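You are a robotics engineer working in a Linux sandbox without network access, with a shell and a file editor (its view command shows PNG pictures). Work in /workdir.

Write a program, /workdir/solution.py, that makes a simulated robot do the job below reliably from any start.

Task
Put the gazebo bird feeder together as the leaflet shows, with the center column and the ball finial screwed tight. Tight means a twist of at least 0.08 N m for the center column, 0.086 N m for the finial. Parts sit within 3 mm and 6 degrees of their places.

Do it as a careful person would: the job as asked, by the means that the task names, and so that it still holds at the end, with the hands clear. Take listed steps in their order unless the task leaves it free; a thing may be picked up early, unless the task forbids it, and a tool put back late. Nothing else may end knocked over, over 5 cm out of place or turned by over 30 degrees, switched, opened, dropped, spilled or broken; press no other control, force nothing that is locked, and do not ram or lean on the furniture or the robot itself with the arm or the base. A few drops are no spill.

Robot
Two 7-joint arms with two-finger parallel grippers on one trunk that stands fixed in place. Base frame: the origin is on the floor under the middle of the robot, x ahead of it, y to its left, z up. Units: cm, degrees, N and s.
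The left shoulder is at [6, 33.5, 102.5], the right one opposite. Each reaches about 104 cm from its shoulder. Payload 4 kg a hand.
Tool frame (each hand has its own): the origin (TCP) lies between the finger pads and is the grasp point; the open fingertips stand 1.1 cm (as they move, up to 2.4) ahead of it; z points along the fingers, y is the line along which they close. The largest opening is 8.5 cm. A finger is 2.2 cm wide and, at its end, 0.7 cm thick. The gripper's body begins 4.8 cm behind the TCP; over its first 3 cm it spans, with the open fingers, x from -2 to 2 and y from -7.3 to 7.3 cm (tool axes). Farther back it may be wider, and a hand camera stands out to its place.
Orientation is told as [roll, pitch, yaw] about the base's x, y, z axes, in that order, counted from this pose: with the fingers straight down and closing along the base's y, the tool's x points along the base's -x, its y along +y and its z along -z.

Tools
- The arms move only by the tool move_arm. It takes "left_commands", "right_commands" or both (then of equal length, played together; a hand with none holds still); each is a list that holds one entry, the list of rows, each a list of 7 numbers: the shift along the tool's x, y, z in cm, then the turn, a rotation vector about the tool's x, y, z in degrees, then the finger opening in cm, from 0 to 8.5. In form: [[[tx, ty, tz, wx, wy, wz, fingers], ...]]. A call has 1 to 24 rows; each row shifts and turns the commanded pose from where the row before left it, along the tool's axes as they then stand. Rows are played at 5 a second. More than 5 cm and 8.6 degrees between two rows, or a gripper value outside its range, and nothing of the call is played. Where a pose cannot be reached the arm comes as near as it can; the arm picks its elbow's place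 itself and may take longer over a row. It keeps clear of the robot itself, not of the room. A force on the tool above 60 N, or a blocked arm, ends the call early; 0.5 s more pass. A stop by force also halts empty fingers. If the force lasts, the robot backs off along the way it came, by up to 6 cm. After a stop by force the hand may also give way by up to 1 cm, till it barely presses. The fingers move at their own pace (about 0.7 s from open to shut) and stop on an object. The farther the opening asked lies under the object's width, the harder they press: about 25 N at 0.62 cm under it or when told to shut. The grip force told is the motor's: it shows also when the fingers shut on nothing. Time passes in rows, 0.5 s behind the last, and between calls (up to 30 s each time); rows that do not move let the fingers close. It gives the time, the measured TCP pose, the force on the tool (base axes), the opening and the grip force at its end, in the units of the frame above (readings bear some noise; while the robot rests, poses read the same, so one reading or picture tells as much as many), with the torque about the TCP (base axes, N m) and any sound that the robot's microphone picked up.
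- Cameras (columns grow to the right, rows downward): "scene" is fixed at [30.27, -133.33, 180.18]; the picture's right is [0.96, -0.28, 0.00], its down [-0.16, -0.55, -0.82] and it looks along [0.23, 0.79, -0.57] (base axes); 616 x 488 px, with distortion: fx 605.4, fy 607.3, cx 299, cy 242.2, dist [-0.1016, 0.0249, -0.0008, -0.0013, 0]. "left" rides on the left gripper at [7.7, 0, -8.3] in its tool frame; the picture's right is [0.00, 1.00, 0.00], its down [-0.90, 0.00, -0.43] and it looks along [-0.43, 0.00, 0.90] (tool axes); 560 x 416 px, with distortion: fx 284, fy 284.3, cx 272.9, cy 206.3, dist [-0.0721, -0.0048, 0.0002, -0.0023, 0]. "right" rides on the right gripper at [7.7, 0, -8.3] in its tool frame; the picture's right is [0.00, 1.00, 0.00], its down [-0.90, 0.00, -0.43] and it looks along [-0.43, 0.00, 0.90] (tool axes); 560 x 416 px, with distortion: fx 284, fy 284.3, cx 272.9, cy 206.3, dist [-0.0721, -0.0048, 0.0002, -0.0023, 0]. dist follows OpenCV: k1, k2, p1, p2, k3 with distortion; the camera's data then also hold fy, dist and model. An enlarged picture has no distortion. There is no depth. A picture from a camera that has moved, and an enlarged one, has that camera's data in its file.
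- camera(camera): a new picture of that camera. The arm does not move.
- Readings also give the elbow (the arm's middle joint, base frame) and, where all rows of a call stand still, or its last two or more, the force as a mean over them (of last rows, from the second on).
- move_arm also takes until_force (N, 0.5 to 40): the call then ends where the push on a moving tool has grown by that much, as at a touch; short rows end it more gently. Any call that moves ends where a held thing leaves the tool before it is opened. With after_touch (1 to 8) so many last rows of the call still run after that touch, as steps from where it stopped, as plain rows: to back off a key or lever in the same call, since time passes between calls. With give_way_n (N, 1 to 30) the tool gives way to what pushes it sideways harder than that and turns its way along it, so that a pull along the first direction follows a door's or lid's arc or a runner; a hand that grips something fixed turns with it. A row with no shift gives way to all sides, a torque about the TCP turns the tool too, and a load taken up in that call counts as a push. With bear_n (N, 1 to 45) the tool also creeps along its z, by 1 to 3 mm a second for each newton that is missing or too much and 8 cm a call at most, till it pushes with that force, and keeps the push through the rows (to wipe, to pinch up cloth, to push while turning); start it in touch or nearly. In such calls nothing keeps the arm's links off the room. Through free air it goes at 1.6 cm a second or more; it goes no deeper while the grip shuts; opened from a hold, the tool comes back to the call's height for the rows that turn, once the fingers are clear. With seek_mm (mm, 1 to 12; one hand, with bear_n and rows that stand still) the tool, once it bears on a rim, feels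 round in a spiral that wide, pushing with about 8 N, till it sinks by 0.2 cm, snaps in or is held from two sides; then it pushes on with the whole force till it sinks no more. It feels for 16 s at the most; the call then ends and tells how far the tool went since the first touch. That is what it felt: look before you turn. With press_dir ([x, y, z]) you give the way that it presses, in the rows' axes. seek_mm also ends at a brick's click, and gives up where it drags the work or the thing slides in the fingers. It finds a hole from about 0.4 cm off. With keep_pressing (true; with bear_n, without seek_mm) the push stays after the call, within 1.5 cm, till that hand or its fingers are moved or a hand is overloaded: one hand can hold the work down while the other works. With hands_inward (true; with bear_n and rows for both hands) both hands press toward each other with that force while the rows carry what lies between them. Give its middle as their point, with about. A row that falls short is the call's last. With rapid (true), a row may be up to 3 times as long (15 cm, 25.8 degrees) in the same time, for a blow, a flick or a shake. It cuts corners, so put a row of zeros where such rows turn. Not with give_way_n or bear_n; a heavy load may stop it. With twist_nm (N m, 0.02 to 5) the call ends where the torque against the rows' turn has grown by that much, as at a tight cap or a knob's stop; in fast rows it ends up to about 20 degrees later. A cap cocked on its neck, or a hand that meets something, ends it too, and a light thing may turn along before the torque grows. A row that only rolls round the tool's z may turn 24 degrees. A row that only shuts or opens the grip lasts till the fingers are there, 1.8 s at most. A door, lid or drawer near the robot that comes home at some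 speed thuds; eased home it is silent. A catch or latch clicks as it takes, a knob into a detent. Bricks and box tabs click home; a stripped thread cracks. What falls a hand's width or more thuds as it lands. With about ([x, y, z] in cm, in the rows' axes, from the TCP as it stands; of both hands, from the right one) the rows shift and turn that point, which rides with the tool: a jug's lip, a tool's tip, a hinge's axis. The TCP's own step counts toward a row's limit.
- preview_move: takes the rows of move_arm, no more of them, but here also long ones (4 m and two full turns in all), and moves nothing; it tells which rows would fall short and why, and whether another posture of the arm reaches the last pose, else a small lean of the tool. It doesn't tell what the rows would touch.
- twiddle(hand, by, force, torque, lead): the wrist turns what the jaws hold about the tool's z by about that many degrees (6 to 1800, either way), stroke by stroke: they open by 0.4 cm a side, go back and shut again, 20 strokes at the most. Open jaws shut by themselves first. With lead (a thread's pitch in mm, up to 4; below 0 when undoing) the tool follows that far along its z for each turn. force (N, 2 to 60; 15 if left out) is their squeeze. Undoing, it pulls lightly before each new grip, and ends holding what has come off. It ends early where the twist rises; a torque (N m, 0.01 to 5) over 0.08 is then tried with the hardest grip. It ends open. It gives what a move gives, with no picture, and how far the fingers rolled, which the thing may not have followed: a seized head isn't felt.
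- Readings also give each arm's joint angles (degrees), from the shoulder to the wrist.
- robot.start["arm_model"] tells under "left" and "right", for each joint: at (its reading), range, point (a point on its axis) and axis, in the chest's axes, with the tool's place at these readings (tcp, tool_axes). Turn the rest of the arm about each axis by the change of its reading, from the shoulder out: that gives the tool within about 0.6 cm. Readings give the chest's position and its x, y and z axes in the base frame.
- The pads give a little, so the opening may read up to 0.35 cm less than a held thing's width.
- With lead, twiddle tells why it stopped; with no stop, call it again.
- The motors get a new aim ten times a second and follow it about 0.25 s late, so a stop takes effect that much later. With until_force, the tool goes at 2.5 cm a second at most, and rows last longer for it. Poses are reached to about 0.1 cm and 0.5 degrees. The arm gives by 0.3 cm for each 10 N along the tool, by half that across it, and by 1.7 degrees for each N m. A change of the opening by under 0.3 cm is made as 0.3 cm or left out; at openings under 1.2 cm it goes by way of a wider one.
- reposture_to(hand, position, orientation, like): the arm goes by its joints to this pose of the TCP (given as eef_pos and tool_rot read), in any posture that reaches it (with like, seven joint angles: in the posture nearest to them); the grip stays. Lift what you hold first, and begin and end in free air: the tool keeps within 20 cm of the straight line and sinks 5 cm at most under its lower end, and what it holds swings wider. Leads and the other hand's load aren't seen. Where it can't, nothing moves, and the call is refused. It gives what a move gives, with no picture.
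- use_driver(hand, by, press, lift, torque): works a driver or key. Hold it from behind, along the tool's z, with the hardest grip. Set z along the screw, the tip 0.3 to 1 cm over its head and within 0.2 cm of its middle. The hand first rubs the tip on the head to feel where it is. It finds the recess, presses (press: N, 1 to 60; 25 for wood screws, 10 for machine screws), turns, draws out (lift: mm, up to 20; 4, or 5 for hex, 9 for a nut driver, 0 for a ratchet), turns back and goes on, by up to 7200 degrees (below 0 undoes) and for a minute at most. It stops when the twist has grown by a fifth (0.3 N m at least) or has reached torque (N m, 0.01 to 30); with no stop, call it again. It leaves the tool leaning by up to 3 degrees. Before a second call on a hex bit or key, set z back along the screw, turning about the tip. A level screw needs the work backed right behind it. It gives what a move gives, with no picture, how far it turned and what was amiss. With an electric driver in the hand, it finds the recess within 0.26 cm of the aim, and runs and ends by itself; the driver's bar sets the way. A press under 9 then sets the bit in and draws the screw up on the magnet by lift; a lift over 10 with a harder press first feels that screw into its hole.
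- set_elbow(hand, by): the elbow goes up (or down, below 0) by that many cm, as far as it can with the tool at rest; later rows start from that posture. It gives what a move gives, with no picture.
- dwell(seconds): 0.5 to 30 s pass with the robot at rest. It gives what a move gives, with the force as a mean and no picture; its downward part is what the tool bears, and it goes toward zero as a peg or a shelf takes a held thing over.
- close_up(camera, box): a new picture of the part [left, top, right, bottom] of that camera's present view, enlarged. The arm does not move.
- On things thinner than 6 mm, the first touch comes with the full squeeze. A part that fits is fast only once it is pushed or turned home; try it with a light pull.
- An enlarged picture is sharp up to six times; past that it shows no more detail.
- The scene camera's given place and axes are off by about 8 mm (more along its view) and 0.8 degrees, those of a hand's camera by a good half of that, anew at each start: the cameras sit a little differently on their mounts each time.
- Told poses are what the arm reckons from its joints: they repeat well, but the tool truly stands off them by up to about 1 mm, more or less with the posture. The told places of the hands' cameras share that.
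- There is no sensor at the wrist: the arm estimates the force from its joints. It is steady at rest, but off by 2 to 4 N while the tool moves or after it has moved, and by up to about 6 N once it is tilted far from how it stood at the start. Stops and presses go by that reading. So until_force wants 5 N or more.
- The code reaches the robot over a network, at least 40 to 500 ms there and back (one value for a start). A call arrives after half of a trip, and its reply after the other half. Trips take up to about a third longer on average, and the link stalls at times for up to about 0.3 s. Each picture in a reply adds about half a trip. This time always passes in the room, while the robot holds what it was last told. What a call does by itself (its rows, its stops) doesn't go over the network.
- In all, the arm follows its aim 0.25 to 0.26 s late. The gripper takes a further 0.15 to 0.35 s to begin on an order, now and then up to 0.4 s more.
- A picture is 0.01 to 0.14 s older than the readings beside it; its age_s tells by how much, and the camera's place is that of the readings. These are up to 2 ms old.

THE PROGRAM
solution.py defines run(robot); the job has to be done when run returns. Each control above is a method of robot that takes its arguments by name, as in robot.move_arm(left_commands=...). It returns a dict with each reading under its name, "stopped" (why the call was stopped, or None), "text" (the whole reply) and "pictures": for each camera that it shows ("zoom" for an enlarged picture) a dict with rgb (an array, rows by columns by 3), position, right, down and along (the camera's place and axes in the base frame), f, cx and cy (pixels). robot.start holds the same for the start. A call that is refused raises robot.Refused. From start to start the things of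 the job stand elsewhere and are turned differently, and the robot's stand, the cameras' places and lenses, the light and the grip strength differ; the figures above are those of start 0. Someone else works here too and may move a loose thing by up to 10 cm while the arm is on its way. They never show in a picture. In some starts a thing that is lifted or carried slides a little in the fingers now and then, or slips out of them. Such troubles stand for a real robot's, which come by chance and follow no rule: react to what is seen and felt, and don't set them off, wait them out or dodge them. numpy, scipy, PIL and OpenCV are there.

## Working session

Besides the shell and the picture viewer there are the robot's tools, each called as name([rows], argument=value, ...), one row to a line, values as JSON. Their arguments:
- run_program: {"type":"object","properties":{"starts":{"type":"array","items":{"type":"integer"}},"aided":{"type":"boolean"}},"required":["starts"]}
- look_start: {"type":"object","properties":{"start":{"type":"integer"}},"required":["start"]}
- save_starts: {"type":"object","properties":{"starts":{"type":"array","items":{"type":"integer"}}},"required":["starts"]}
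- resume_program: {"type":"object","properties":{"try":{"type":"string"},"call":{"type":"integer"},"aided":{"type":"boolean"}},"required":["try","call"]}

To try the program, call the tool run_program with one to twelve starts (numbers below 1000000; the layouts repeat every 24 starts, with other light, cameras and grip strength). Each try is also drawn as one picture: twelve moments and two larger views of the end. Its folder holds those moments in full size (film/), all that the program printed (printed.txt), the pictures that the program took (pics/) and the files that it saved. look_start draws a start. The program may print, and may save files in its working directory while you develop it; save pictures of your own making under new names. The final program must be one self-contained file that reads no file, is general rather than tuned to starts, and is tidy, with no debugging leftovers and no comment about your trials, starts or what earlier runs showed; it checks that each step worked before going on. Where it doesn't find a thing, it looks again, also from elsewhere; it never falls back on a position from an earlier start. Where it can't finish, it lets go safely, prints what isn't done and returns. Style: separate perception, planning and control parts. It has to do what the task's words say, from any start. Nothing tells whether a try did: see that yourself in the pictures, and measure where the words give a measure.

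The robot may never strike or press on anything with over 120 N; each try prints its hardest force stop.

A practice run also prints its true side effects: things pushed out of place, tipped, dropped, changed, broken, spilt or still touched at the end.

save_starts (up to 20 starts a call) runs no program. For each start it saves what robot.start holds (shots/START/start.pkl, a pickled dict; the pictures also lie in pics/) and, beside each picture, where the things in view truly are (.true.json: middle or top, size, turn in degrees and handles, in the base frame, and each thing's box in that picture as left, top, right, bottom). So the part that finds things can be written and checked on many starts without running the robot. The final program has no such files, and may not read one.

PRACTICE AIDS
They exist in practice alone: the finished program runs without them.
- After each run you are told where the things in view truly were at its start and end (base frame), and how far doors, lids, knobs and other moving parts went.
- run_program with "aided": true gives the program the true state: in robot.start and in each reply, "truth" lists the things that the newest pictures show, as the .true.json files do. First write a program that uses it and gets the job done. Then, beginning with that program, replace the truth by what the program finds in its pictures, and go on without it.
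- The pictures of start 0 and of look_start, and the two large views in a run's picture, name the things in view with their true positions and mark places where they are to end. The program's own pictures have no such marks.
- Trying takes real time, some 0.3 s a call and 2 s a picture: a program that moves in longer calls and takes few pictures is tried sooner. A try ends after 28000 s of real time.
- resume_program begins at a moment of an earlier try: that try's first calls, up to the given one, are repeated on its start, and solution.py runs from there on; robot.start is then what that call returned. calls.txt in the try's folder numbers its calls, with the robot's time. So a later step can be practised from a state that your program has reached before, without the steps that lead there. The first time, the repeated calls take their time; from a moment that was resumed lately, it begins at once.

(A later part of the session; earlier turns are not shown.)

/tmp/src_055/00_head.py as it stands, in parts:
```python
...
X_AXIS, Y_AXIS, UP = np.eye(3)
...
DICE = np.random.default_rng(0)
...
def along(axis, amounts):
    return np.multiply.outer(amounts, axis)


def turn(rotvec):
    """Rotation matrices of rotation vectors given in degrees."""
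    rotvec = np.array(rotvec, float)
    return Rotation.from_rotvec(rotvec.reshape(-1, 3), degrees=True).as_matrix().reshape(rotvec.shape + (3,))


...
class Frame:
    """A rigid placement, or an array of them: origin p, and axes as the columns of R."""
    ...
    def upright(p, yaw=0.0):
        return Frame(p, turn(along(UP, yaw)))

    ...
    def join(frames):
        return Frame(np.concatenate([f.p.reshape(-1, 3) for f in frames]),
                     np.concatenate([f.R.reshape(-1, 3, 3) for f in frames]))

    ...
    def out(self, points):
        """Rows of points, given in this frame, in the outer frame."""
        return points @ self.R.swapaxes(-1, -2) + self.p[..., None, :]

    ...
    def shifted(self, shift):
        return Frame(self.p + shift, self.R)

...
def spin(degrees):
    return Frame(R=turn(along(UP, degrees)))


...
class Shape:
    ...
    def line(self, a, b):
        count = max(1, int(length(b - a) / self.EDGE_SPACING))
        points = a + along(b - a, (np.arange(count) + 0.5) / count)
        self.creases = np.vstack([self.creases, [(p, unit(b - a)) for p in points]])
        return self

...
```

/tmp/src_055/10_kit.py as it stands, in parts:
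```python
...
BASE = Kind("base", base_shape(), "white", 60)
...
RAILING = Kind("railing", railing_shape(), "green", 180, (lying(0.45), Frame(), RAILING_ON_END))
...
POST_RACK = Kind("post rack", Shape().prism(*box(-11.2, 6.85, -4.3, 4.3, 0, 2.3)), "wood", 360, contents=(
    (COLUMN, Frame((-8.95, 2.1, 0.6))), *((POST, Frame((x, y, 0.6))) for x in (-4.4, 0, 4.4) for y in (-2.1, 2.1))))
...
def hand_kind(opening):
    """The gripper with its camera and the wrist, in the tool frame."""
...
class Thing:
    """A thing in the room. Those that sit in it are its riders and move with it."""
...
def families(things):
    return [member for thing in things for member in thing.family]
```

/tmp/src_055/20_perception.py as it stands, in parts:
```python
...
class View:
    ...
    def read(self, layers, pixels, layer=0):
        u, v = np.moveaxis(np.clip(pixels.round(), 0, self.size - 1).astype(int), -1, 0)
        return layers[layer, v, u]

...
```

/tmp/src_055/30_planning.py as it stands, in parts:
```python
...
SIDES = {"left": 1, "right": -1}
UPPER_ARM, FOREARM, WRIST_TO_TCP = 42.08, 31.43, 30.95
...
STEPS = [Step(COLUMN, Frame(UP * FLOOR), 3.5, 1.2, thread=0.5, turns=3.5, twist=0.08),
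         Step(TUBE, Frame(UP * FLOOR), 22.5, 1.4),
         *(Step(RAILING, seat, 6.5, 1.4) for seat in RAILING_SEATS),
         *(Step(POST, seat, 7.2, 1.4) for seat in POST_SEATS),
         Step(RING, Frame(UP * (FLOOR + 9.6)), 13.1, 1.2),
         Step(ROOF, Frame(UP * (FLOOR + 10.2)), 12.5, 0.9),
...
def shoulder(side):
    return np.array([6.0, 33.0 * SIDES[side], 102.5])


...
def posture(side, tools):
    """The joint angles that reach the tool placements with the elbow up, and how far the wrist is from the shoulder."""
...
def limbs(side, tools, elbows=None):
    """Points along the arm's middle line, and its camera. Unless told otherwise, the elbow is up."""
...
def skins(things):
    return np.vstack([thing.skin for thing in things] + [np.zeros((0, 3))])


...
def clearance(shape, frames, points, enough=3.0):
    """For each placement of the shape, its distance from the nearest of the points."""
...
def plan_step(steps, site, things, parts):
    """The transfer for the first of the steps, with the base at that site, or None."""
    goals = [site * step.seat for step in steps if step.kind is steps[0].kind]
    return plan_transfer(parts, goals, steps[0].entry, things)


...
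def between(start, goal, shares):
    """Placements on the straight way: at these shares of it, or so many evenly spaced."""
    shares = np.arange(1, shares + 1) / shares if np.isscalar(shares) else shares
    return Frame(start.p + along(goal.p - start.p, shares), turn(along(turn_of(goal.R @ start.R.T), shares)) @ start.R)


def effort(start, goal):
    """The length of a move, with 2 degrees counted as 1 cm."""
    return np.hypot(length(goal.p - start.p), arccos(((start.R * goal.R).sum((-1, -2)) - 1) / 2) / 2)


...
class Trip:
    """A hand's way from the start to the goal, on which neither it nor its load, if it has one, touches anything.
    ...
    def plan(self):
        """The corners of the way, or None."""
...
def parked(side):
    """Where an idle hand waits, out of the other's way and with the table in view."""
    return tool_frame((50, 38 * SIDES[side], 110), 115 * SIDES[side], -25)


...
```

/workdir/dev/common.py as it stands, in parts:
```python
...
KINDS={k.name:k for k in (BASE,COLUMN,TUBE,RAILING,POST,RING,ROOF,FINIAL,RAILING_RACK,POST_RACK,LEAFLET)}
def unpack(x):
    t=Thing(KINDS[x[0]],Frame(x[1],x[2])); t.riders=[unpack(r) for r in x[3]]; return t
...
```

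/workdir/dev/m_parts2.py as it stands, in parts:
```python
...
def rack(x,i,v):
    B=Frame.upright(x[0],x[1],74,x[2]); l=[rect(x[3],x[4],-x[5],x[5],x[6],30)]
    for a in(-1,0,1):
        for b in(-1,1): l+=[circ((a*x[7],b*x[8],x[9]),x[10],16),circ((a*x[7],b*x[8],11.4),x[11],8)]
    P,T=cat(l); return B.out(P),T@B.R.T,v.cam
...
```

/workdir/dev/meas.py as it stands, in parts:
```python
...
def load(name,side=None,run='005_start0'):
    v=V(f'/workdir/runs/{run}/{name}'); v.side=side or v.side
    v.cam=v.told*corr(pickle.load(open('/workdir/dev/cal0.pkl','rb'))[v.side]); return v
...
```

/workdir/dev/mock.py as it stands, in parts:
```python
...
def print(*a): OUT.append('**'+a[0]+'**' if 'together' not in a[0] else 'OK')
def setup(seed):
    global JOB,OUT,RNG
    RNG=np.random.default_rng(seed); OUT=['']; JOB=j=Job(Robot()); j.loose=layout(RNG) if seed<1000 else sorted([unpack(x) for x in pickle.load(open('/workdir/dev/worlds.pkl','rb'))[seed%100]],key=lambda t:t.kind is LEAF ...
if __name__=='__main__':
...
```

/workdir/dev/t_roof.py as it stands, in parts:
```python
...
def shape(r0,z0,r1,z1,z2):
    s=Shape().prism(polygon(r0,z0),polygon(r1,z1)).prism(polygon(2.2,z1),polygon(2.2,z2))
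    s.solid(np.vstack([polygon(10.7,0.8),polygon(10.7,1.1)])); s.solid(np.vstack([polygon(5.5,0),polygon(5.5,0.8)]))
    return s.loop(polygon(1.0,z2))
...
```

View /workdir/m1.png

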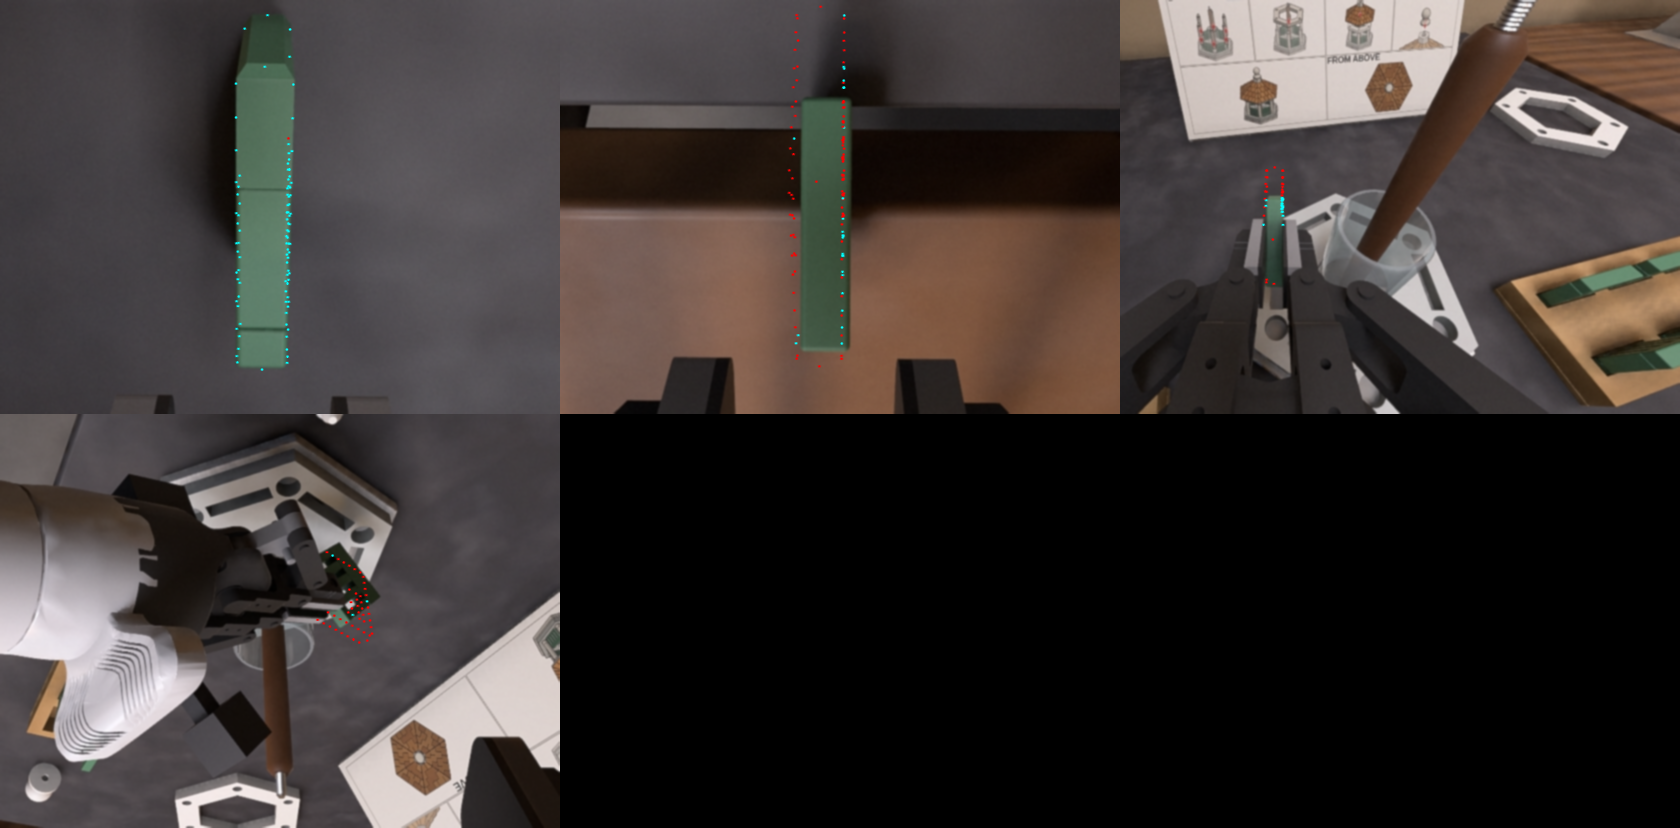

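```bash
cd /workdir && cat src/20_perception.py
```

```text
# ======================================================================================================
# Perception: colours tell roughly where a thing lies, its edges tell exactly
# ======================================================================================================

CELL = 0.5
TABLE_GRID = np.moveaxis(np.mgrid[42:118:CELL, -70:70:CELL, TABLE:TABLE + 1][..., 0], 0, -1)
WORK_AREA = TABLE_GRID[12:-32:4, 8:-8:4].reshape(-1, 3)
VIEW_DOUBT = np.full(6, 0.04)
MOUNT_DOUBT = np.array([0.3, 0.3, 0.8, 0.5, 0.5, 0.5])
EDGE_WAYS = 8
DARK = 40


class View:
    """An enlarged picture with its camera's place, and the robot's hands as they stood."""

    def __init__(self, picture, side, mounts, hands):
        u, _, vt = np.linalg.svd(np.array([picture["right"], picture["down"], picture["along"]]).T)
        self.told = Frame(picture["position"], u @ vt)
        self.side, self.mounts, self.hands = side, mounts, hands
        self.correct(mounts[side])
        self.focal, self.centre = picture["f"], np.array([picture["cx"], picture["cy"]])
        self.rgb = cv2.GaussianBlur(np.asarray(picture["rgb"], np.float32), (0, 0), 0.9)
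        self.size = np.array(self.rgb.shape[1::-1])
        self.slopes = np.gradient(np.log(self.rgb + DARK), axis=(1, 0))
        self.grain = max(float(np.median(length(np.hypot(*self.slopes)))), 0.004)
        self.edge_maps = {}

    def correct(self, correction):
        self.correction, self.camera = correction, self.told * Frame.step(correction)

    def project(self, points):
        """Pixels of the points, and the cm that a pixel spans there."""
        local = self.camera.into(points)
        scale = np.maximum(local[..., 2], 1.0) / self.focal
        return local[..., :2] / scale[..., None] + self.centre, scale

    def shows(self, pixels):
        return ((pixels > 3) & (pixels < self.size - 4)).all(-1)

    def read(self, layers, pixels, layer=0):
        u, v = np.moveaxis(np.clip(pixels.round(), 0, self.size - 1).astype(int), -1, 0)
        return layers[layer, v, u]

    def edge_map(self, slack):
        """For each direction, how clearly an edge runs that way within so many pixels, from 0 to 255."""
        if 0 not in self.edge_maps:
            normals = heading(np.arange(EDGE_WAYS) * 180 / EDGE_WAYS + 90).astype(np.float32)
            across = np.array([length(self.slopes[0] * x + self.slopes[1] * y) for x, y, _ in normals])
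            excess = np.maximum(across - 1.8 * np.roll(across, EDGE_WAYS // 2, 0) - self.grain, 0)
            self.edge_maps[0] = (255 * excess / (excess + 2 * self.grain)).round().astype(np.uint8)
        if slack not in self.edge_maps:
            disc = cv2.getStructuringElement(cv2.MORPH_ELLIPSE, (2 * slack + 1, 2 * slack + 1))
            self.edge_maps[slack] = np.array([cv2.GaussianBlur(cv2.dilate(layer, disc), (0, 0), slack * 0.6)
                                              for layer in self.edge_maps[0]])
        return self.edge_maps[slack]

    def edginess(self, points, tangents, slack):
        """How clearly the picture has each of these edges, give or take slack cm."""
        pixels, scale = self.project(points)
        way = bearing(self.project(points + 0.05 * tangents)[0] - pixels) * EDGE_WAYS / 180
        layers = self.edge_map(int(min(slack / np.median(scale), 20)))
        return self.read(layers, pixels, way.round().astype(int) % EDGE_WAYS) / 255 * self.shows(pixels)

    def nearest_edges(self, points, tangents, reach):
        """For each model edge: the direction across it, how many cm off the picture's edge lies, and how surely."""
        pixels, scale = self.project(points)
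        run = unit(self.project(points + 0.05 * tangents)[0] - pixels)
        across = run[:, ::-1] * (-1, 1)
        span = max(reach / np.median(scale), 2.0)
        steps = np.arange(-np.ceil(span) - 2, np.ceil(span) + 3)
        grid = (pixels[:, None] + across[:, None] * steps[:, None]).astype(np.float32)
        profile = np.mean([cv2.remap(self.rgb, grid + (k * run[:, None]).astype(np.float32), None, cv2.INTER_CUBIC,
                                     borderMode=cv2.BORDER_REPLICATE) for k in (-1.5, 0, 1.5)], 0)
        slope = length(profile[:, 2:] - profile[:, :-2]) / 2
        before, peak, after, steps = slope[:, :-2], slope[:, 1:-1], slope[:, 2:], steps[2:-2]
        contrast = peak / (profile[:, 2:-2].mean(2) + DARK)
        strength = ((peak >= before) & (peak > after)) * np.clip(contrast / self.grain / 4 - 0.35, 0, 1)
        best = np.arange(len(points)), (strength * np.exp(-(steps / span) ** 2)).argmax(1)
        offset = steps[best[1]] + (before - after)[best] / np.minimum((before - 2 * peak + after)[best], -1e-9) / 2
        normal = np.c_[across, -(across * (pixels - self.centre)).sum(1) / self.focal] @ self.camera.R.T
        return normal, offset * scale, strength[best] * self.shows(pixels), np.hypot(0.04, 0.4 * scale)

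    def sees(self, points, things):
        return self.shows(self.project(points)[0]) & in_sight(self.camera.p, points, self.hands + things)

    def edges_of(self, members, things):
        """Points and directions of the members' edges that this view can show."""
        outlines = [(m.frame, *m.kind.shape.outline(m.frame.into(self.camera.p))) for m in members]
        points = np.vstack([frame.out(p[0]) for frame, p, _ in outlines])
        tangents = np.vstack([t[0] @ frame.R.T for frame, _, t in outlines])
        seen = self.sees(points, list({*things, *members}))
        seen &= length(np.cross(tangents, unit(points - self.camera.p))) > 0.25
        return points[seen], tangents[seen]

    def colours(self):
        """For each colour of the kit, how much each pixel has it. The table top is the standard."""
        spots = WORK_AREA[self.sees(WORK_AREA, [])]
        table = self.read(self.rgb[None], self.project(spots)[0]) if len(spots) > 20 else self.rgb.reshape(-1, 3)
        red, green, blue = np.moveaxis(np.log((self.rgb + 4) / (np.percentile(table, 40, 0) + 4)), -1, 0)

        def above(value, low, high):
            return np.clip((value - low) / (high - low), 0, 1)[None].astype(np.float16)

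        warm, leafy = above(red - blue, 0.25, 0.5), above(green - np.maximum(red, blue), 0.05, 0.2)
        plain = (1 - warm) * (1 - leafy)
        return {"white": plain * above(green, 0.3, 0.7), "wood": warm * above(red, 0.0, 0.4), "green": leafy,
                "brown": warm * above(-green, -0.4, 0.0),
                "glass": (1 - warm) * above(green - red, 0.02, 0.1) * above(blue - green, -0.2, -0.1)}

    def without(self, things):
        """A copy of the view in which the things' edges are rubbed out and their colours tell nothing."""
        points, tangents = self.edges_of(things, things)
        strokes = self.project(np.stack([points - 0.3 * tangents, points + 0.3 * tangents], 1))[0]
        kept = cv2.polylines(free_map(self, [])[0], strokes.round().astype(np.int32), False, 0, 3)
        rest = copy.copy(self)
        rest.edge_maps = {0: self.edge_map(0) * kept}
        rest.colours = {colour: np.where(free_map(self, [t for t in things if t.kind.colour == colour]), layer, 0.4)
                        for colour, layer in self.colours.items()}
        return rest


def in_sight(eye, points, things):
    """Which of the points none of the things hides from the eye."""
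    seen = np.ones(len(points), bool)
    for thing in things:
        if seen.any():
            start = eye + 2.5 * unit(points[seen] - eye)
            margin = 0.15 if thing.kind.name == "hand" else -0.06
            seen[seen] = ~thing.kind.shape.hides(thing.frame.into(start), thing.frame.into(points[seen]), margin)
    return seen


@dataclass
class Guess:
    """A thing whose placement is in doubt by so much: shifts along, and turns about, the axes."""
    thing: Thing
    axes: Frame
    doubt: tuple

    @staticmethod
    def resting(thing, shift, yaw):
        return Guess(thing, Frame(thing.middle), (shift, shift, 0.03, 0.01, 0.01, yaw))

    @staticmethod
    def held(thing, tool, slide, swing):
        """Between the pads a thing can slide and swing, and only a ball can roll as well."""
        roll = swing / 2 if thing.kind is FINIAL else 0.12
        return Guess(thing, tool * Frame(UP), (slide, 0.03, slide, roll, swing, roll))


def best_step(members, axes, doubt, views, things):
    """The step, within the doubt, that brings the members' edges into best agreement with the pictures."""
    edges = [(view, *view.edges_of(members, things)) for view in views]
    stride = 1 + sum(len(points) for _, points, _ in edges) // 300
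    edges = [(view, points[::stride], tangents[::stride]) for view, points, tangents in edges if len(points)]
    best = np.zeros((1, 6))
    for spread in (1.0, 0.35, 0.12) if edges else ():
        trials = np.vstack([best, best[DICE.integers(len(best), size=700)] + DICE.normal(0, spread, (700, 6))])
        motions = axes.motion(trials * doubt)
        slack = 0.3 * spread * max(doubt[:3])
        scores = np.hstack([view.edginess(motions.out(points), tangents @ motions.R.swapaxes(1, 2), slack)
                            for view, points, tangents in edges]).mean(1) - 0.004 * (trials ** 2).sum(1)
        best = trials[np.argsort(-scores)[:10]]
    return best[0] * doubt


def search(guess, views, things):
    """Move the guessed thing to the best place within its doubt."""
    guess.thing.move(guess.axes.motion(best_step(guess.thing.family, guess.axes, guess.doubt, views, things)))
    fit([guess], views, things, (0.25, 0.15, 0.1))


def fit(guesses, views, things, reaches=(0.3, 0.2, 0.12, 0.08), free_mounts=False):
    """Lay the guessed things' edges on those in the pictures by robust least squares.

    Each view's place is an unknown too and, with free_mounts, so is how each camera sits on its hand.
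    """
    mounts = views[0].mounts
    sides = list(mounts) if free_mounts else []
    doubt = np.array([g.doubt for g in guesses] + [VIEW_DOUBT] * len(views) + [MOUNT_DOUBT] * len(sides))
    state = np.array([np.zeros(6)] * len(guesses) + [view.correction - mounts[view.side] for view in views]
                     + [mounts[side] for side in sides])
    origins = [guess.thing.frame for guess in guesses]

    def effect(axes, points, normals):
        normals = normals @ axes.R
        return np.c_[normals, np.radians(np.cross(axes.into(points), normals))]

    for reach in reaches:
        rows = []
        for (i, guess), (j, view) in itertools.product(enumerate(guesses), enumerate(views, len(guesses))):
            points, tangents = view.edges_of(guess.thing.family, things)
            if len(points):
                normals, *match = view.nearest_edges(points, tangents, reach)
                effects = np.zeros((len(points),) + state.shape)
                effects[:, i] = effect(guess.axes, points, normals)
                effects[:, j] = -effect(view.camera, points, normals)
                if free_mounts:
                    effects[:, sides.index(view.side) - len(sides)] = effects[:, j]
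                rows.append((effects.reshape(len(points), -1), *match))
        if not rows:
            return
        effects, offsets, strength, noise = (np.concatenate(column) for column in zip(*rows))
        change = np.zeros(state.size)
        for tolerance in (reach, reach / 2, reach / 4):
            misfit = (offsets - effects @ change) / np.maximum(tolerance, noise)
            weights = strength / noise ** 2 / (1 + misfit ** 2) ** 2
            change = np.linalg.solve(effects.T * weights @ effects + np.diag(doubt.ravel() ** -2.0),
                                     effects.T @ (weights * offsets) - (state / doubt ** 2).ravel())
        state = state + change.reshape(state.shape)
        mounts.update(zip(sides, state[len(guesses) + len(views):]))
        for guess, origin, step in zip(guesses, origins, state):
            guess.thing.move_to(guess.axes.motion(step) * origin)
        for view, step in zip(views, state[len(guesses):]):
            view.correct(mounts[view.side] + step)


def support(members, views, things):
    """The share of the members' edges that the pictures bear out, and how many edge points could be seen."""
    found = []
    for view in views:
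        points, tangents = view.edges_of(members, things)
        if len(points):
            _, offsets, strength, noise = view.nearest_edges(points, tangents, 0.1)
            aligned = view.edginess(points, tangents, 0.1) > 0.1
            found += list(aligned & (abs(offsets) < 2.2 * noise) & (strength > 0.15))
    return (np.mean(found) if found else 0.0), len(found)


def colour_scores(model, placements, views, things):
    """How well the model, placed each way on each cell of the table, covers its colours and leaves none around."""
    masks = [free_map(view, things) for view in views]

    @functools.cache
    def layer(colour, height):
        total = count = 0
        for view, mask in zip(views, masks):
            pixels = view.project(TABLE_GRID + UP * height)[0]
            free = view.shows(pixels) * view.read(mask, pixels).astype(np.float32)
            total, count = total + view.read(view.colours[colour], pixels) * free, count + free
        return np.pad(total / (count + 0.3), 50).astype(np.float32)

    skin = model.kind.shape.skin
    outward = unit(skin - skin.mean(0))
    fringe = np.vstack([skin + 1.5 * outward, skin - 1.5 * outward])
    heights = placements[0].out(fringe)[:, 2] - placements[0].out(skin)[:, 2].min()
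    probes = [(fringe[(model.kind.shape.distance(fringe) > 0.8) & (abs(heights - 1) < 1.5)], model.kind.colour, -0.7)]
    colours = sorted({member.kind.colour for member in model.family})
    for colour in colours:
        points = np.vstack([m.skin * 0.9 + m.middle * 0.1 if m is model else m.skin * 0.4 + m.middle * 0.6
                            for m in model.family if m.kind.colour == colour])
        points = model.frame.into(points)
        probes.append((points[points[:, 2] < 9] if model.kind is LEAFLET else points, colour, 1 / len(colours)))
    scores = np.zeros((len(placements),) + TABLE_GRID.shape[:2], np.float32)
    for points, colour, weight in probes:
        for score, placed in zip(scores, placements.out(DICE.permutation(points)[:90])):
            for i, j, height in (placed / (CELL, CELL, 1) + (50, 50, 0)).round().astype(int):
                score += weight / len(placed) * layer(colour, height)[i:i + len(score), j:j + score.shape[1]]
    return scores.reshape(len(placements), -1)


def free_map(view, things):
    """Marks the pixels that neither the hands nor the known things cover."""
    free = np.ones(view.size[::-1], np.uint8)
    for thing in view.hands + things:
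        for piece in thing.kind.shape.pieces:
            pixels, scale = view.project(thing.frame.out(piece.points))
            if scale.min() * view.focal > 1.5:
                cv2.fillConvexPoly(free, cv2.convexHull(pixels.round().astype(np.int32)), 0)
    return free[None]


def edge_score(kind, frames, views, slack):
    total = count = 0
    for view in views:
        points, tangents = kind.shape.outline(frames.into(view.camera.p))
        chosen = DICE.permutation(points.shape[1])[:80]
        points, tangents = frames.out(points[:, chosen]), tangents[:, chosen] @ frames.R.swapaxes(1, 2)
        total = total + view.edginess(points, tangents, slack).mean(1)
        count = count + view.shows(view.project(points)[0]).mean(1)
    return total / (count + 0.3)


def find(thing, views, things):
    """Look all over the table for the thing. Puts it at the likeliest place and gives its support there."""
    kind, findings = thing.kind, []
    widest = max(thing.family, key=lambda member: length(member.kind.shape.corners[:, :2]).max())
    seat = thing.frame.inverse() * widest.frame
    for rest in kind.rests:
        yaws = np.arange(0, 360, 7.5) if thing.riders else rest_yaws(kind, rest, 7.5)
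        placements = spin(yaws) * centred(kind, rest)
        colours = colour_scores(widest, placements * seat, views, things)
        way, cell = top = np.unravel_index(np.argsort(-colours, None)[:1500], colours.shape)
        places, colours = TABLE_GRID.reshape(-1, 3)[cell], colours[top]
        frames = placements[way].shifted(places)
        scores = colours + edge_score(widest.kind, frames * seat, views, 0.4)
        for _ in range(4):
            i = scores.argmax()
            thing.move_to(frames[i])
            for view in views:
                view.correct(view.mounts[view.side])
            search(Guess.resting(thing, 1.5 if kind is LEAFLET else 0.6, 5), views, things)
            share, count = support(thing.family, views, things)
            findings.append((share * count / (count + 20) + colours[i], thing.frame))
            scores[(length(places - places[i]) < 2.5) & (abs(wrap(way - way[i], len(yaws))) < 3)] = -np.inf
    frame = max(findings, key=lambda finding: finding[0])[1]
    return best_of(thing, frame * spin(np.arange(0, 360, kind.period if thing.riders else 360)), views, things)


@functools.cache
def colour_probes(kind):
    """Points just under a part's surface, and as many a little off it."""
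    skin = kind.shape.skin
    chosen = DICE.permutation(skin)[:30]
    under = np.array([skin[length(skin - point) < 1.7].mean(0) for point in chosen])
    return np.vstack([under, chosen + 1.2 * unit(chosen - under)])


def likeness(kind, frames, start, views, things, slack):
    """How likely a part that fell from the start lies each way: by colour, edges, free room and nearness."""
    probes, total, count = frames.out(colour_probes(kind)), 0, 0
    for view in views:
        pixels = view.project(probes)[0]
        shown = view.shows(pixels).astype(np.float32)
        total, count = total + view.read(view.colours[kind.colour], pixels) * shown, count + shown
    (within, around), points = np.split(total / (count + 0.5), 2, 1), np.split(probes, 2, 1)[0]
    buried = points[..., 2] < TABLE
    for thing in things:
        close = (abs(points - thing.middle) < np.ptp(thing.skin, axis=0) / 2).all(-1)
        buried[close] |= thing.kind.shape.distance(thing.frame.into(points[close])) < 0
    colour = (within * ~buried).mean(1) - 0.7 * around.mean(1)
    way = length((points - start.p)[..., :2]).min(1)
    return colour + 2.5 * edge_score(kind, frames, views, slack) - (way / 25) ** 2 + frames.z @ start.z / 10


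def tumble(kind, start, shift, swing, views, things):
    """The likeliest placement of a part that fell from the start, straying and turning by about so much."""
    middle, count = Frame(kind.shape.skin.mean(0)), 5000
    agility = np.repeat([1, np.degrees(1.5 / length(middle.into(kind.shape.skin)).max())], 3)
    frames = start * middle.motion(DICE.normal(0, np.repeat([shift, swing], 3), (count, 6)))
    heights = max(headroom(kind.shape, start), 3) * DICE.uniform(0, 1, count) ** 2
    frames = frames.shifted(along(UP, heights - headroom(kind.shape, frames)))
    for spread, kept in np.geomspace((min(swing / 15, 1.2), 200), (0.1, 10), 9):
        best = frames[np.argsort(-likeness(kind, frames, start, views, things, 0.08 + 0.3 * spread))[:int(kept)]]
        changes = middle.motion(DICE.normal(0, spread * DICE.uniform(0.2, 1.5, (1200, 1)), (1200, 6)) * agility)
        frames = Frame.join([best, best[DICE.integers(len(best), size=1200)] * changes])
    return frames[0]


def find_fallen(thing, start, hints, views, things):
    """Look for a part that fell from the start: at the hinted places, and standing or leaning any way around it.

    Puts it at the likeliest place and gives its support there.
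    """
    kind, leftovers, findings = thing.kind, [view.without(things) for view in views], []

    def weigh(bonus):
        share, count = support([thing], leftovers, things)
        score = likeness(kind, thing.frame[None], start, leftovers, things, 0.1)[0]
        findings.append((score + 3 * share * count / (count + 10) + bonus, thing.frame))

    middle = Frame(kind.shape.skin.mean(0) * UP)
    upsets = middle * Frame(R=turn(along(Y_AXIS, np.arange(0, 360, 90 if kind is RAILING else 180)))) * middle.inverse()
    landings = [tumble(kind, start, *spread, leftovers, things) for spread in ((1.5, 5), (2, 25), (4, 120), (10, 120))]
    for frame in Frame.join([landing * upsets for landing in landings + [thing.frame]]):
        thing.move_to(frame)
        for doubt in ((0.3, 0.3, 0.8, 4, 4, 4), (0.15, 0.15, 0.4, 2, 2, 2)):
            search(Guess(thing, thing.frame * middle, doubt), leftovers, things)
        weigh(0)
    for frame in hints:
        thing.move_to(frame)
        confirm(thing, leftovers, things)
        weigh(0.25)
    thing.move_to(grounded(kind.shape, max(findings, key=lambda finding: finding[0])[1]))
    return best_of(thing, [thing.frame], leftovers, things)


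def find_held(thing, tool, views, things):
    """The support for a part in the hand. Where that is weak, it is first looked for swung far between the pads."""
    expected, findings, fair = thing.frame, [(5, thing.frame)], 0.55
    for swing in range(-105, 106, 15) if support([thing], views, things)[0] < fair else ():
        thing.move_to((tool * Frame(UP)).motion(np.r_[0, 0, 0, 0, swing, 0]) * expected)
        search(Guess.held(thing, tool, 0.8, 8), views, things)
        share, count = support([thing], views, things)
        findings.append(((share - fair) * count, thing.frame))
    thing.move_to(max(findings, key=lambda finding: finding[0])[1])
    return support([thing], views, things)[0]


def calibrate(views):
    """Work out how the cameras sit on the hands, from the kit's larger things as they saw them from several sides."""
    for _ in range(2):
        found = []
        for thing in [Thing(kind, Frame()) for kind in (BASE, RING, ROOF, RAILING_RACK, POST_RACK)]:
            find(thing, views, families(found))
            found.append(thing)
        members = families(found)
        for view in views:
            view.correct(view.correction - best_step(members, view.camera, MOUNT_DOUBT, [view], members))
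        for reaches in ((0.6, 0.6, 0.4, 0.3), (0.5, 0.3, 0.2, 0.1, 0.1)):
            fit([Guess.resting(thing, 1, 5) for thing in found], views, members, reaches, free_mounts=True)


def track(guesses, views, things):
    """Update things from new views. Each comes with a narrow guess, and a wide one that counts if clearly better."""
    chosen = []
    for narrow, wide in guesses:
        thing, expected = narrow.thing, narrow.thing.frame
        fit([narrow], views, things)
        unmoved = support(thing.family, views, things)[0]
        search(wide, views, things)
        share, count = support(thing.family, views, things)
        moved = (share - unmoved) * count > 6 + 0.05 * count
        if not moved:
            thing.move_to(expected)
        chosen.append(wide if moved else narrow)
    fit(chosen, views, things)


def confirm(thing, views, things):
    """The support for the thing's being where it is thought to be."""
    fit([Guess.resting(thing, 0.15, 1)], views, things)
    return support(thing.family, views, things)


def best_of(thing, frames, views, things):
    """Put the thing at the one of these places that the pictures bear out best, and give its support there."""
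    findings = []
    for frame in frames:
        thing.move_to(frame)
        share, count = confirm(thing, views, things)
        findings.append((share * count / (count + 5), thing.frame))
    share, frame = max(findings, key=lambda finding: finding[0])
    thing.move_to(frame)
    return share
```

```bash
cd /workdir && ls shots | tr '\n' ' '; ls shots/0 shots/0/pics; python3 - <<'EOF'
import json
d=json.load(open('/workdir/shots/0/pics/000_scene.true.json'))
print(str(d)[:1500])
EOF
```

```text
0 1 10 11 2 3 4 5 6 7 8 9 shots/0:
pics
start.pkl

shots/0/pics:
000_left.json
000_left.png
000_left.true.json
000_right.json
000_right.png
000_right.true.json
000_scene.json
000_scene.png
000_scene.true.json
{'time_s': 0.0, 'things': [{'name': 'feeder base', 'centre': [74.7, -1.3, 75.3], 'size': [20.0, 17.3, 2.6], 'yaw': 176.0, 'tilt': 0, 'foot_top_z': [74.0, 76.6], 'box': [284, 236, 351, 281]}, {'name': 'gazebo post', 'centre': [54.4, 23.5, 80.0], 'size': [1.6, 1.6, 10.8], 'yaw': -98.0, 'tilt': 0, 'foot_top_z': [74.6, 85.4], 'box': [228, 194, 234, 205]}, {'name': 'gazebo post', 'centre': [53.8, 19.1, 80.0], 'size': [1.6, 1.6, 10.8], 'yaw': -98.0, 'tilt': 0, 'foot_top_z': [74.6, 85.4], 'box': [229, 201, 235, 222]}, {'name': 'gazebo post', 'centre': [53.2, 14.7, 80.0], 'size': [1.6, 1.6, 10.8], 'yaw': -98.0, 'tilt': 0, 'foot_top_z': [74.6, 85.4], 'box': [229, 209, 236, 237]}, {'name': 'shingle roof', 'centre': [73.4, 36.1, 78.7], 'size': [21.4, 18.5, 9.4], 'yaw': -88.0, 'tilt': 0, 'foot_top_z': [74.0, 83.4], 'box': [250, 169, 312, 211]}, {'name': 'gazebo post', 'centre': [58.6, 22.9, 80.0], 'size': [1.6, 1.6, 10.8], 'yaw': -98.0, 'tilt': 0, 'foot_top_z': [74.6, 85.4], 'box': [242, 193, 248, 214]}, {'name': 'gazebo post', 'centre': [58.0, 18.5, 80.0], 'size': [1.6, 1.6, 10.8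], 'yaw': -98.0, 'tilt': 0, 'foot_top_z': [74.6, 85.4], 'box': [242, 200, 249, 222]}, {'name': 'gazebo post', 'centre': [57.4, 14.2, 80.0], 'size': [1.6, 1.6, 10.8], 'yaw': -98.0, 'tilt': 0, 'foot_top_z': [74.6, 85.4], 'box': [243, 208, 250, 236]}, {'name': 'eave ring', 'centre': [76.8, -27.2, 74.7], 'size': [17.6, 15.2, 1.4], 'yaw': 37.0, 'tilt': 0, 'foot_top_z': [74.0, 75.4], 'box': [322, 293, 391, 340]}, {'na
```

```bash
cd /workdir && cat > dev/t_table.py <<'EOF'
import pickle,numpy as np,cv2,json,sys
W=pickle.load(open('/workdir/dev/worlds.pkl','rb'))
ims=[]
for s in map(int,sys.argv[1:]):
    p=pickle.load(open(f'/workdir/shots/{s}/start.pkl','rb'))['pictures']['scene']
    S=2.2; xs=130-np.arange(int(95*S))/S; ys=95-np.arange(int(190*S))/S
    P=np.stack(np.broadcast_arrays(xs[:,None],ys[None],74.),-1)-p['position']
    L=P@np.array([p['right'],p['down'],p['along']]).T; r=L[...,:2]/L[...,2:]; r2=(r**2).sum(-1,keepdims=True); d=p['dist']
    u=r*(1+d[0]*r2+d[1]*r2**2)*p['f']+(p['cx'],p['cy'])
    im=cv2.remap(np.asarray(p['rgb']),u.astype(np.float32),None,cv2.INTER_LINEAR)
    im=(255*(im/255.)**0.6).astype(np.uint8)
    for y in range(-80,81,20): x=int((95-y)*S); cv2.line(im,(x,0),(x,im.shape[0]),(255,255,0) if y else (255,0,0),1)
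    for x in (48,118): y=int((130-x)*S); cv2.line(im,(0,y),(im.shape[1],y),(0,255,255),1)
    w=W.get(s%24,[]); ry=[x[1][1] for x in w if 'rack' in x[0]]; ly=[x[1][1] for x in w if 'leaf' in x[0]]
    cv2.putText(im,f'{s} racks {np.round(ry)} leaf {np.round(ly)}',(2,14),0,0.5,(255,255,255),1)
    ims.append(im)
while len(ims)%3: ims.append(0*ims[0])
cv2.imwrite('/workdir/m1.png',np.vstack([np.hstack(ims[i:i+3]) for i in range(0,len(ims),3)])[...,::-1])
EOF
python3 dev/t_table.py 0 1 2 3 4 5 6 7 8 9 10 11
```

```text
(no output)
```

View /workdir/m1.png

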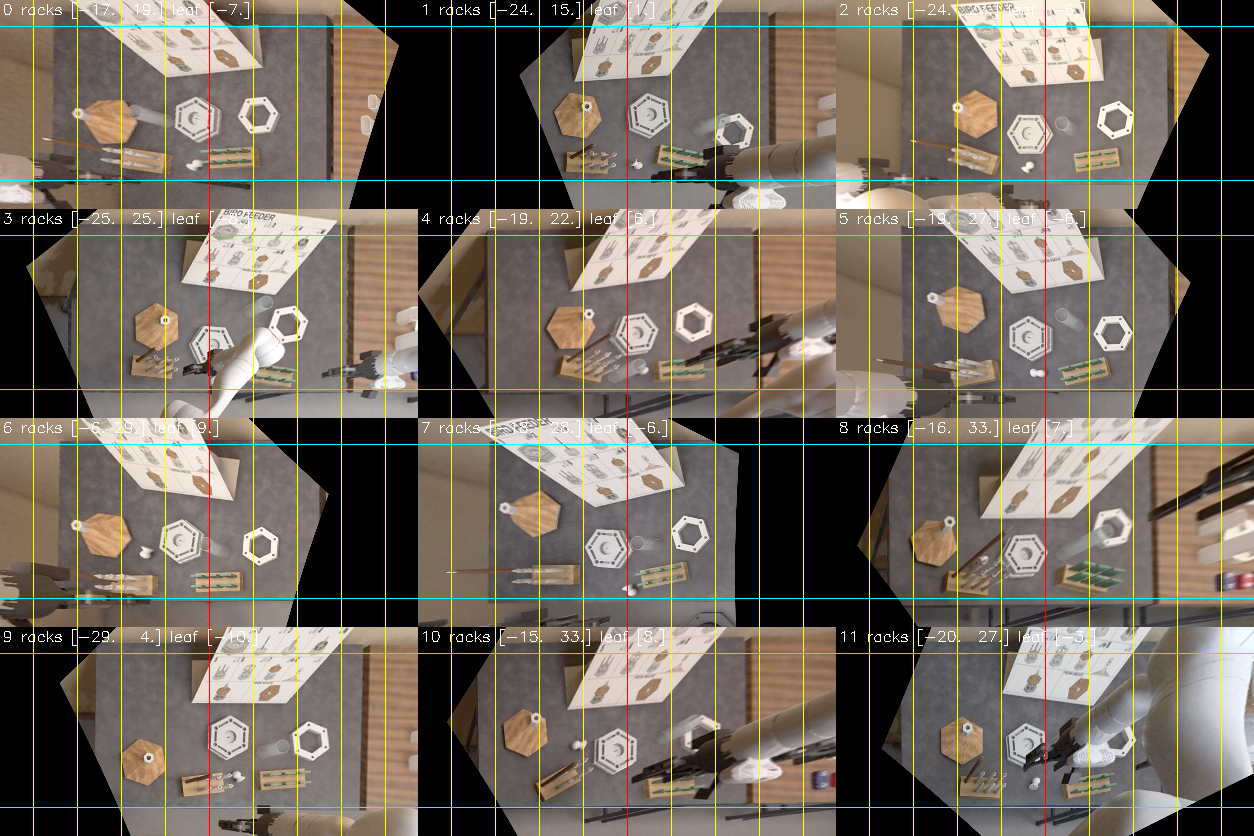

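```bash
cd /workdir
cat > dev/t_hard.py <<'EOF'
# hard railing trips: python3 dev/t_hard.py make | test
exec(open('/workdir/dev/common.py').read())
if sys.argv[1]=='make':
    W=pickle.load(open('/workdir/dev/worlds.pkl','rb')); rng=np.random.default_rng(1); cases=[]
    st=pickle.load(open('/workdir/runs/055_start186/s0258.pkl','rb'))
    while len(cases)<14:
        k=list(W)[rng.integers(len(W))]; loose=[unpack(x) for x in W[k] if x[0] not in('seed tube','finial')] if cases else [unpack(x) for x in st['world']]
        base=next(t for t in loose if t.kind is BASE)
        if cases:
            base.frame=Frame.upright((rng.uniform(61,68),rng.uniform(-14,16),74),rng.uniform(0,60)); rack=next(t for t in loose if t.kind is POST_RACK); rack.riders.pop(0)
            if clearance(BASE.shape,base.frame[None],skins(families([t for t in loose if t is not base])))[0]<1.8: continue
            base.riders=[Thing(s.kind,base.frame*s.seat) for s in STEPS[:2]]
        things=families(loose); parts=[t for t in things if t.kind is RAILING]
        trs=[plan_step([STEPS[2+i]],base.frame,things,parts[:3]) for i in range(6)] if cases else [plan_step(STEPS[2:],base.frame,things,parts)]
        trs=[t for t in trs if t and t.cost>5.5]
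        if trs:
            tr=max(trs,key=lambda t:t.cost); print(k,tr.side,tr.cost,flush=True)
            fr=lambda f:(np.array(f.p),np.array(f.R))
            cases.append((tr.side,fr(tr.pick),fr(tr.place),fr(tr.part.frame),[(t.kind.name,*fr(t.frame)) for t in things if t is not tr.part],tr.cost))
    pickle.dump(cases,open('/workdir/dev/hard.pkl','wb'))
else:
    if len(sys.argv)>2: exec(open(sys.argv[2]).read())
    tot=0
    for side,pick,place,part,things,cost in pickle.load(open('/workdir/dev/hard.pkl','rb')):
        o='left' if side=='right' else 'right'; ts=[]
        for n,p,R in things: t=Thing(KINDS[n],Frame(p,R)); t.riders=[]; ts.append(t)
        T=Trip(side,Frame(*pick).shifted(UP*3.5),Frame(*place).shifted(UP*6.5),hand_kind(1.6).shape,Thing(RAILING,Frame(*part).shifted(UP*3.5)),ts+[Thing(hand_kind(8.5),parked(o))],limbs(o,parked(o)))
        T.safer=lambda r:r; out=[]
        for i in range(3):
            t0=time.time(); r=T.plan(); tot+=time.time()-t0
            out.append('NONE' if r is None else ('' if T.strict else 'L')+'%d/%.0f'%(len(r),effort(Frame.join([T.ends[0],r])[:-1],r).sum()))
        print(side,'%.1f'%cost,T.room_at_ends,*out,flush=True)
    print('time',tot)
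EOF
time python3 dev/t_hard.py make && time python3 dev/t_hard.py test
```

```text
1 right 6.097936775324724
16 left 6.735132697472772
12 left 5.5828688027612765
11 right 5.859043874634226
10 right 6.291903912232105
2 right 8.523267094435845
8 left 6.8709104726687675
2 left 7.13005255282545
8 right 5.655827555157447
4 right 6.382001636909413
15 left 6.00450137324921
15 left 8.470106074209736
12 left 6.336513964489383
5 right 5.503619076884655
right 6.1 [1.6  1.34] 4/230 4/179 NONE
left 6.7 [1.6  1.34] 3/66 4/67 3/76
left 5.6 [1.6  1.34] 3/54 3/65 4/61
right 5.9 [1.6  1.38] 3/133 3/129 3/143
right 6.3 [1.6  0.97] 5/188 NONE 4/182
right 8.5 [1.6  1.34] 5/106 NONE NONE
left 6.9 [1.6  1.38] 2/44 3/62 3/50
left 7.1 [1.6  1.34] 4/64 3/81 3/81
right 5.7 [1.6  1.34] 5/199 NONE NONE
right 6.4 [1.6  1.51] 4/139 3/148 4/138
left 6.0 [1.6  1.49] 3/88 3/88 3/85
left 8.5 [1.6  1.34] 4/67 3/69 3/67
left 6.3 [1.6  1.49] 3/69 3/68 2/66
right 5.5 [1.6  1.34] 5/193 NONE 4/169
time 269.3428657054901
real	0m16.622s
user	0m16.059s
sys	0m0.097s

real	4m30.253s
user	4m26.998s
sys	0m0.299s
```

```bash
cd /workdir && cat > /tmp/v1.py <<'EOF'
def reached_by(side, joints):
    frame, joints = Frame(shoulder(side)), np.moveaxis(joints, -1, 0)
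    for i, link in enumerate((UPPER_ARM, FOREARM, WRIST_TO_TCP)):
        twist = SIDES[side] * joints[2 * i] * (1 if i else -1)
        frame = frame * spin(twist) * Frame(R=turn(along(Y_AXIS, joints[2 * i + 1]))) * Frame(UP * link)
    return frame * spin(SIDES[side] * joints[6] + 180)
_w=waypoints
def waypoints(side, ends, count, ahead):
    first, last = posture(side, ends)[0]
    joints = first + along(last - first, DICE.uniform(0, 1, count)) + DICE.normal(0, 5, (count, 7)) * (1, 1, 0, 1, 1, 1, 1)
    joints[:, 1] -= DICE.uniform(0, 25, count)
    return Frame.join([_w(side, ends, count, ahead), reached_by(side, joints)])
EOF
cat > /tmp/v2.py <<'EOF'
exec(open('/tmp/v1.py').read())
def waypoints(side, ends, count, ahead):
    first, last = posture(side, ends)[0]
    shares = DICE.uniform(0, 1, count)
    swung = reached_by(side, first + along(last - first, shares))
    p = between(*ends, shares).p + DICE.uniform((-8, -6, 2), (6, 6, 20), (count, 3))
    return Frame.join([_w(side, ends, count, ahead), Frame(p, swung.R)])
EOF
(python3 dev/t_hard.py test /tmp/v1.py > /tmp/o1.txt &) ; python3 dev/t_hard.py test /tmp/v2.py > /tmp/o2.txt; sleep 20; paste /tmp/o1.txt /tmp/o2.txt
```

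```text
right 6.1 [1.6  1.34] 5/187 4/161 5/180	right 6.1 [1.6  1.34] 5/181 6/202 NONE
left 6.7 [1.6  1.34] 3/69 3/76 3/76	left 6.7 [1.6  1.34] 4/67 3/64 4/62
left 5.6 [1.6  1.34] 4/62 3/62 4/52	left 5.6 [1.6  1.34] 3/58 4/52 4/51
right 5.9 [1.6  1.38] 3/125 3/130 3/130	right 5.9 [1.6  1.38] 3/126 3/129 2/128
right 6.3 [1.6  0.97] 4/172 4/174 5/177	right 6.3 [1.6  0.97] 5/167 4/191 5/183
right 8.5 [1.6  1.34] NONE NONE 4/104	right 8.5 [1.6  1.34] NONE NONE NONE
left 6.9 [1.6  1.38] 3/47 3/51 2/55	left 6.9 [1.6  1.38] 3/48 3/44 2/46
left 7.1 [1.6  1.34] 4/71 3/70 4/74	left 7.1 [1.6  1.34] 4/68 4/72 4/71
right 5.7 [1.6  1.34] 5/174 5/181 5/197	right 5.7 [1.6  1.34] 5/198 4/164 5/196
right 6.4 [1.6  1.51] 4/141 3/138 4/138	right 6.4 [1.6  1.51] 3/136 4/138 5/130
left 6.0 [1.6  1.49] 3/87 3/83 2/86	left 6.0 [1.6  1.49] 3/82 2/88 3/92
left 8.5 [1.6  1.34] 3/78 4/66 3/63	left 8.5 [1.6  1.34] 3/70 3/75 3/74
left 6.3 [1.6  1.49] 3/71 3/65 3/68	left 6.3 [1.6  1.49] 3/69 2/69 3/69
right 5.5 [1.6  1.34] 3/171 5/152 4/151	right 5.5 [1.6  1.34] 4/166 3/169 5/175
time 238.23441910743713	time 291.63860845565796
```

```bash
cd /workdir && diff -r src /tmp/src_055 && echo same; cat dev/ed.py; cat mk.sh
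```

```text
same
def edit(p,*pairs):
    p='/workdir/'+p; s=open(p).read()
    for a,b in pairs:
        assert s.count(a)==1,(p,a,s.count(a)); s=s.replace(a,b)
    open(p,'w').write(s)
def cut(f,a,b,new):
    s=open(f).read(); i=s.index(a); j=s.index(b,i); open(f,'w').write(s[:i]+new+s[j:])
#!/bin/bash
# mk.sh -> final; mk.sh dev [extra.py]
cd /workdir; cat src/[0-9]*.py > solution.py
[ "$1" = dev ] && cat dev/tail.py $2 >> solution.py
python3 -m py_compile solution.py && wc -l solution.py
```

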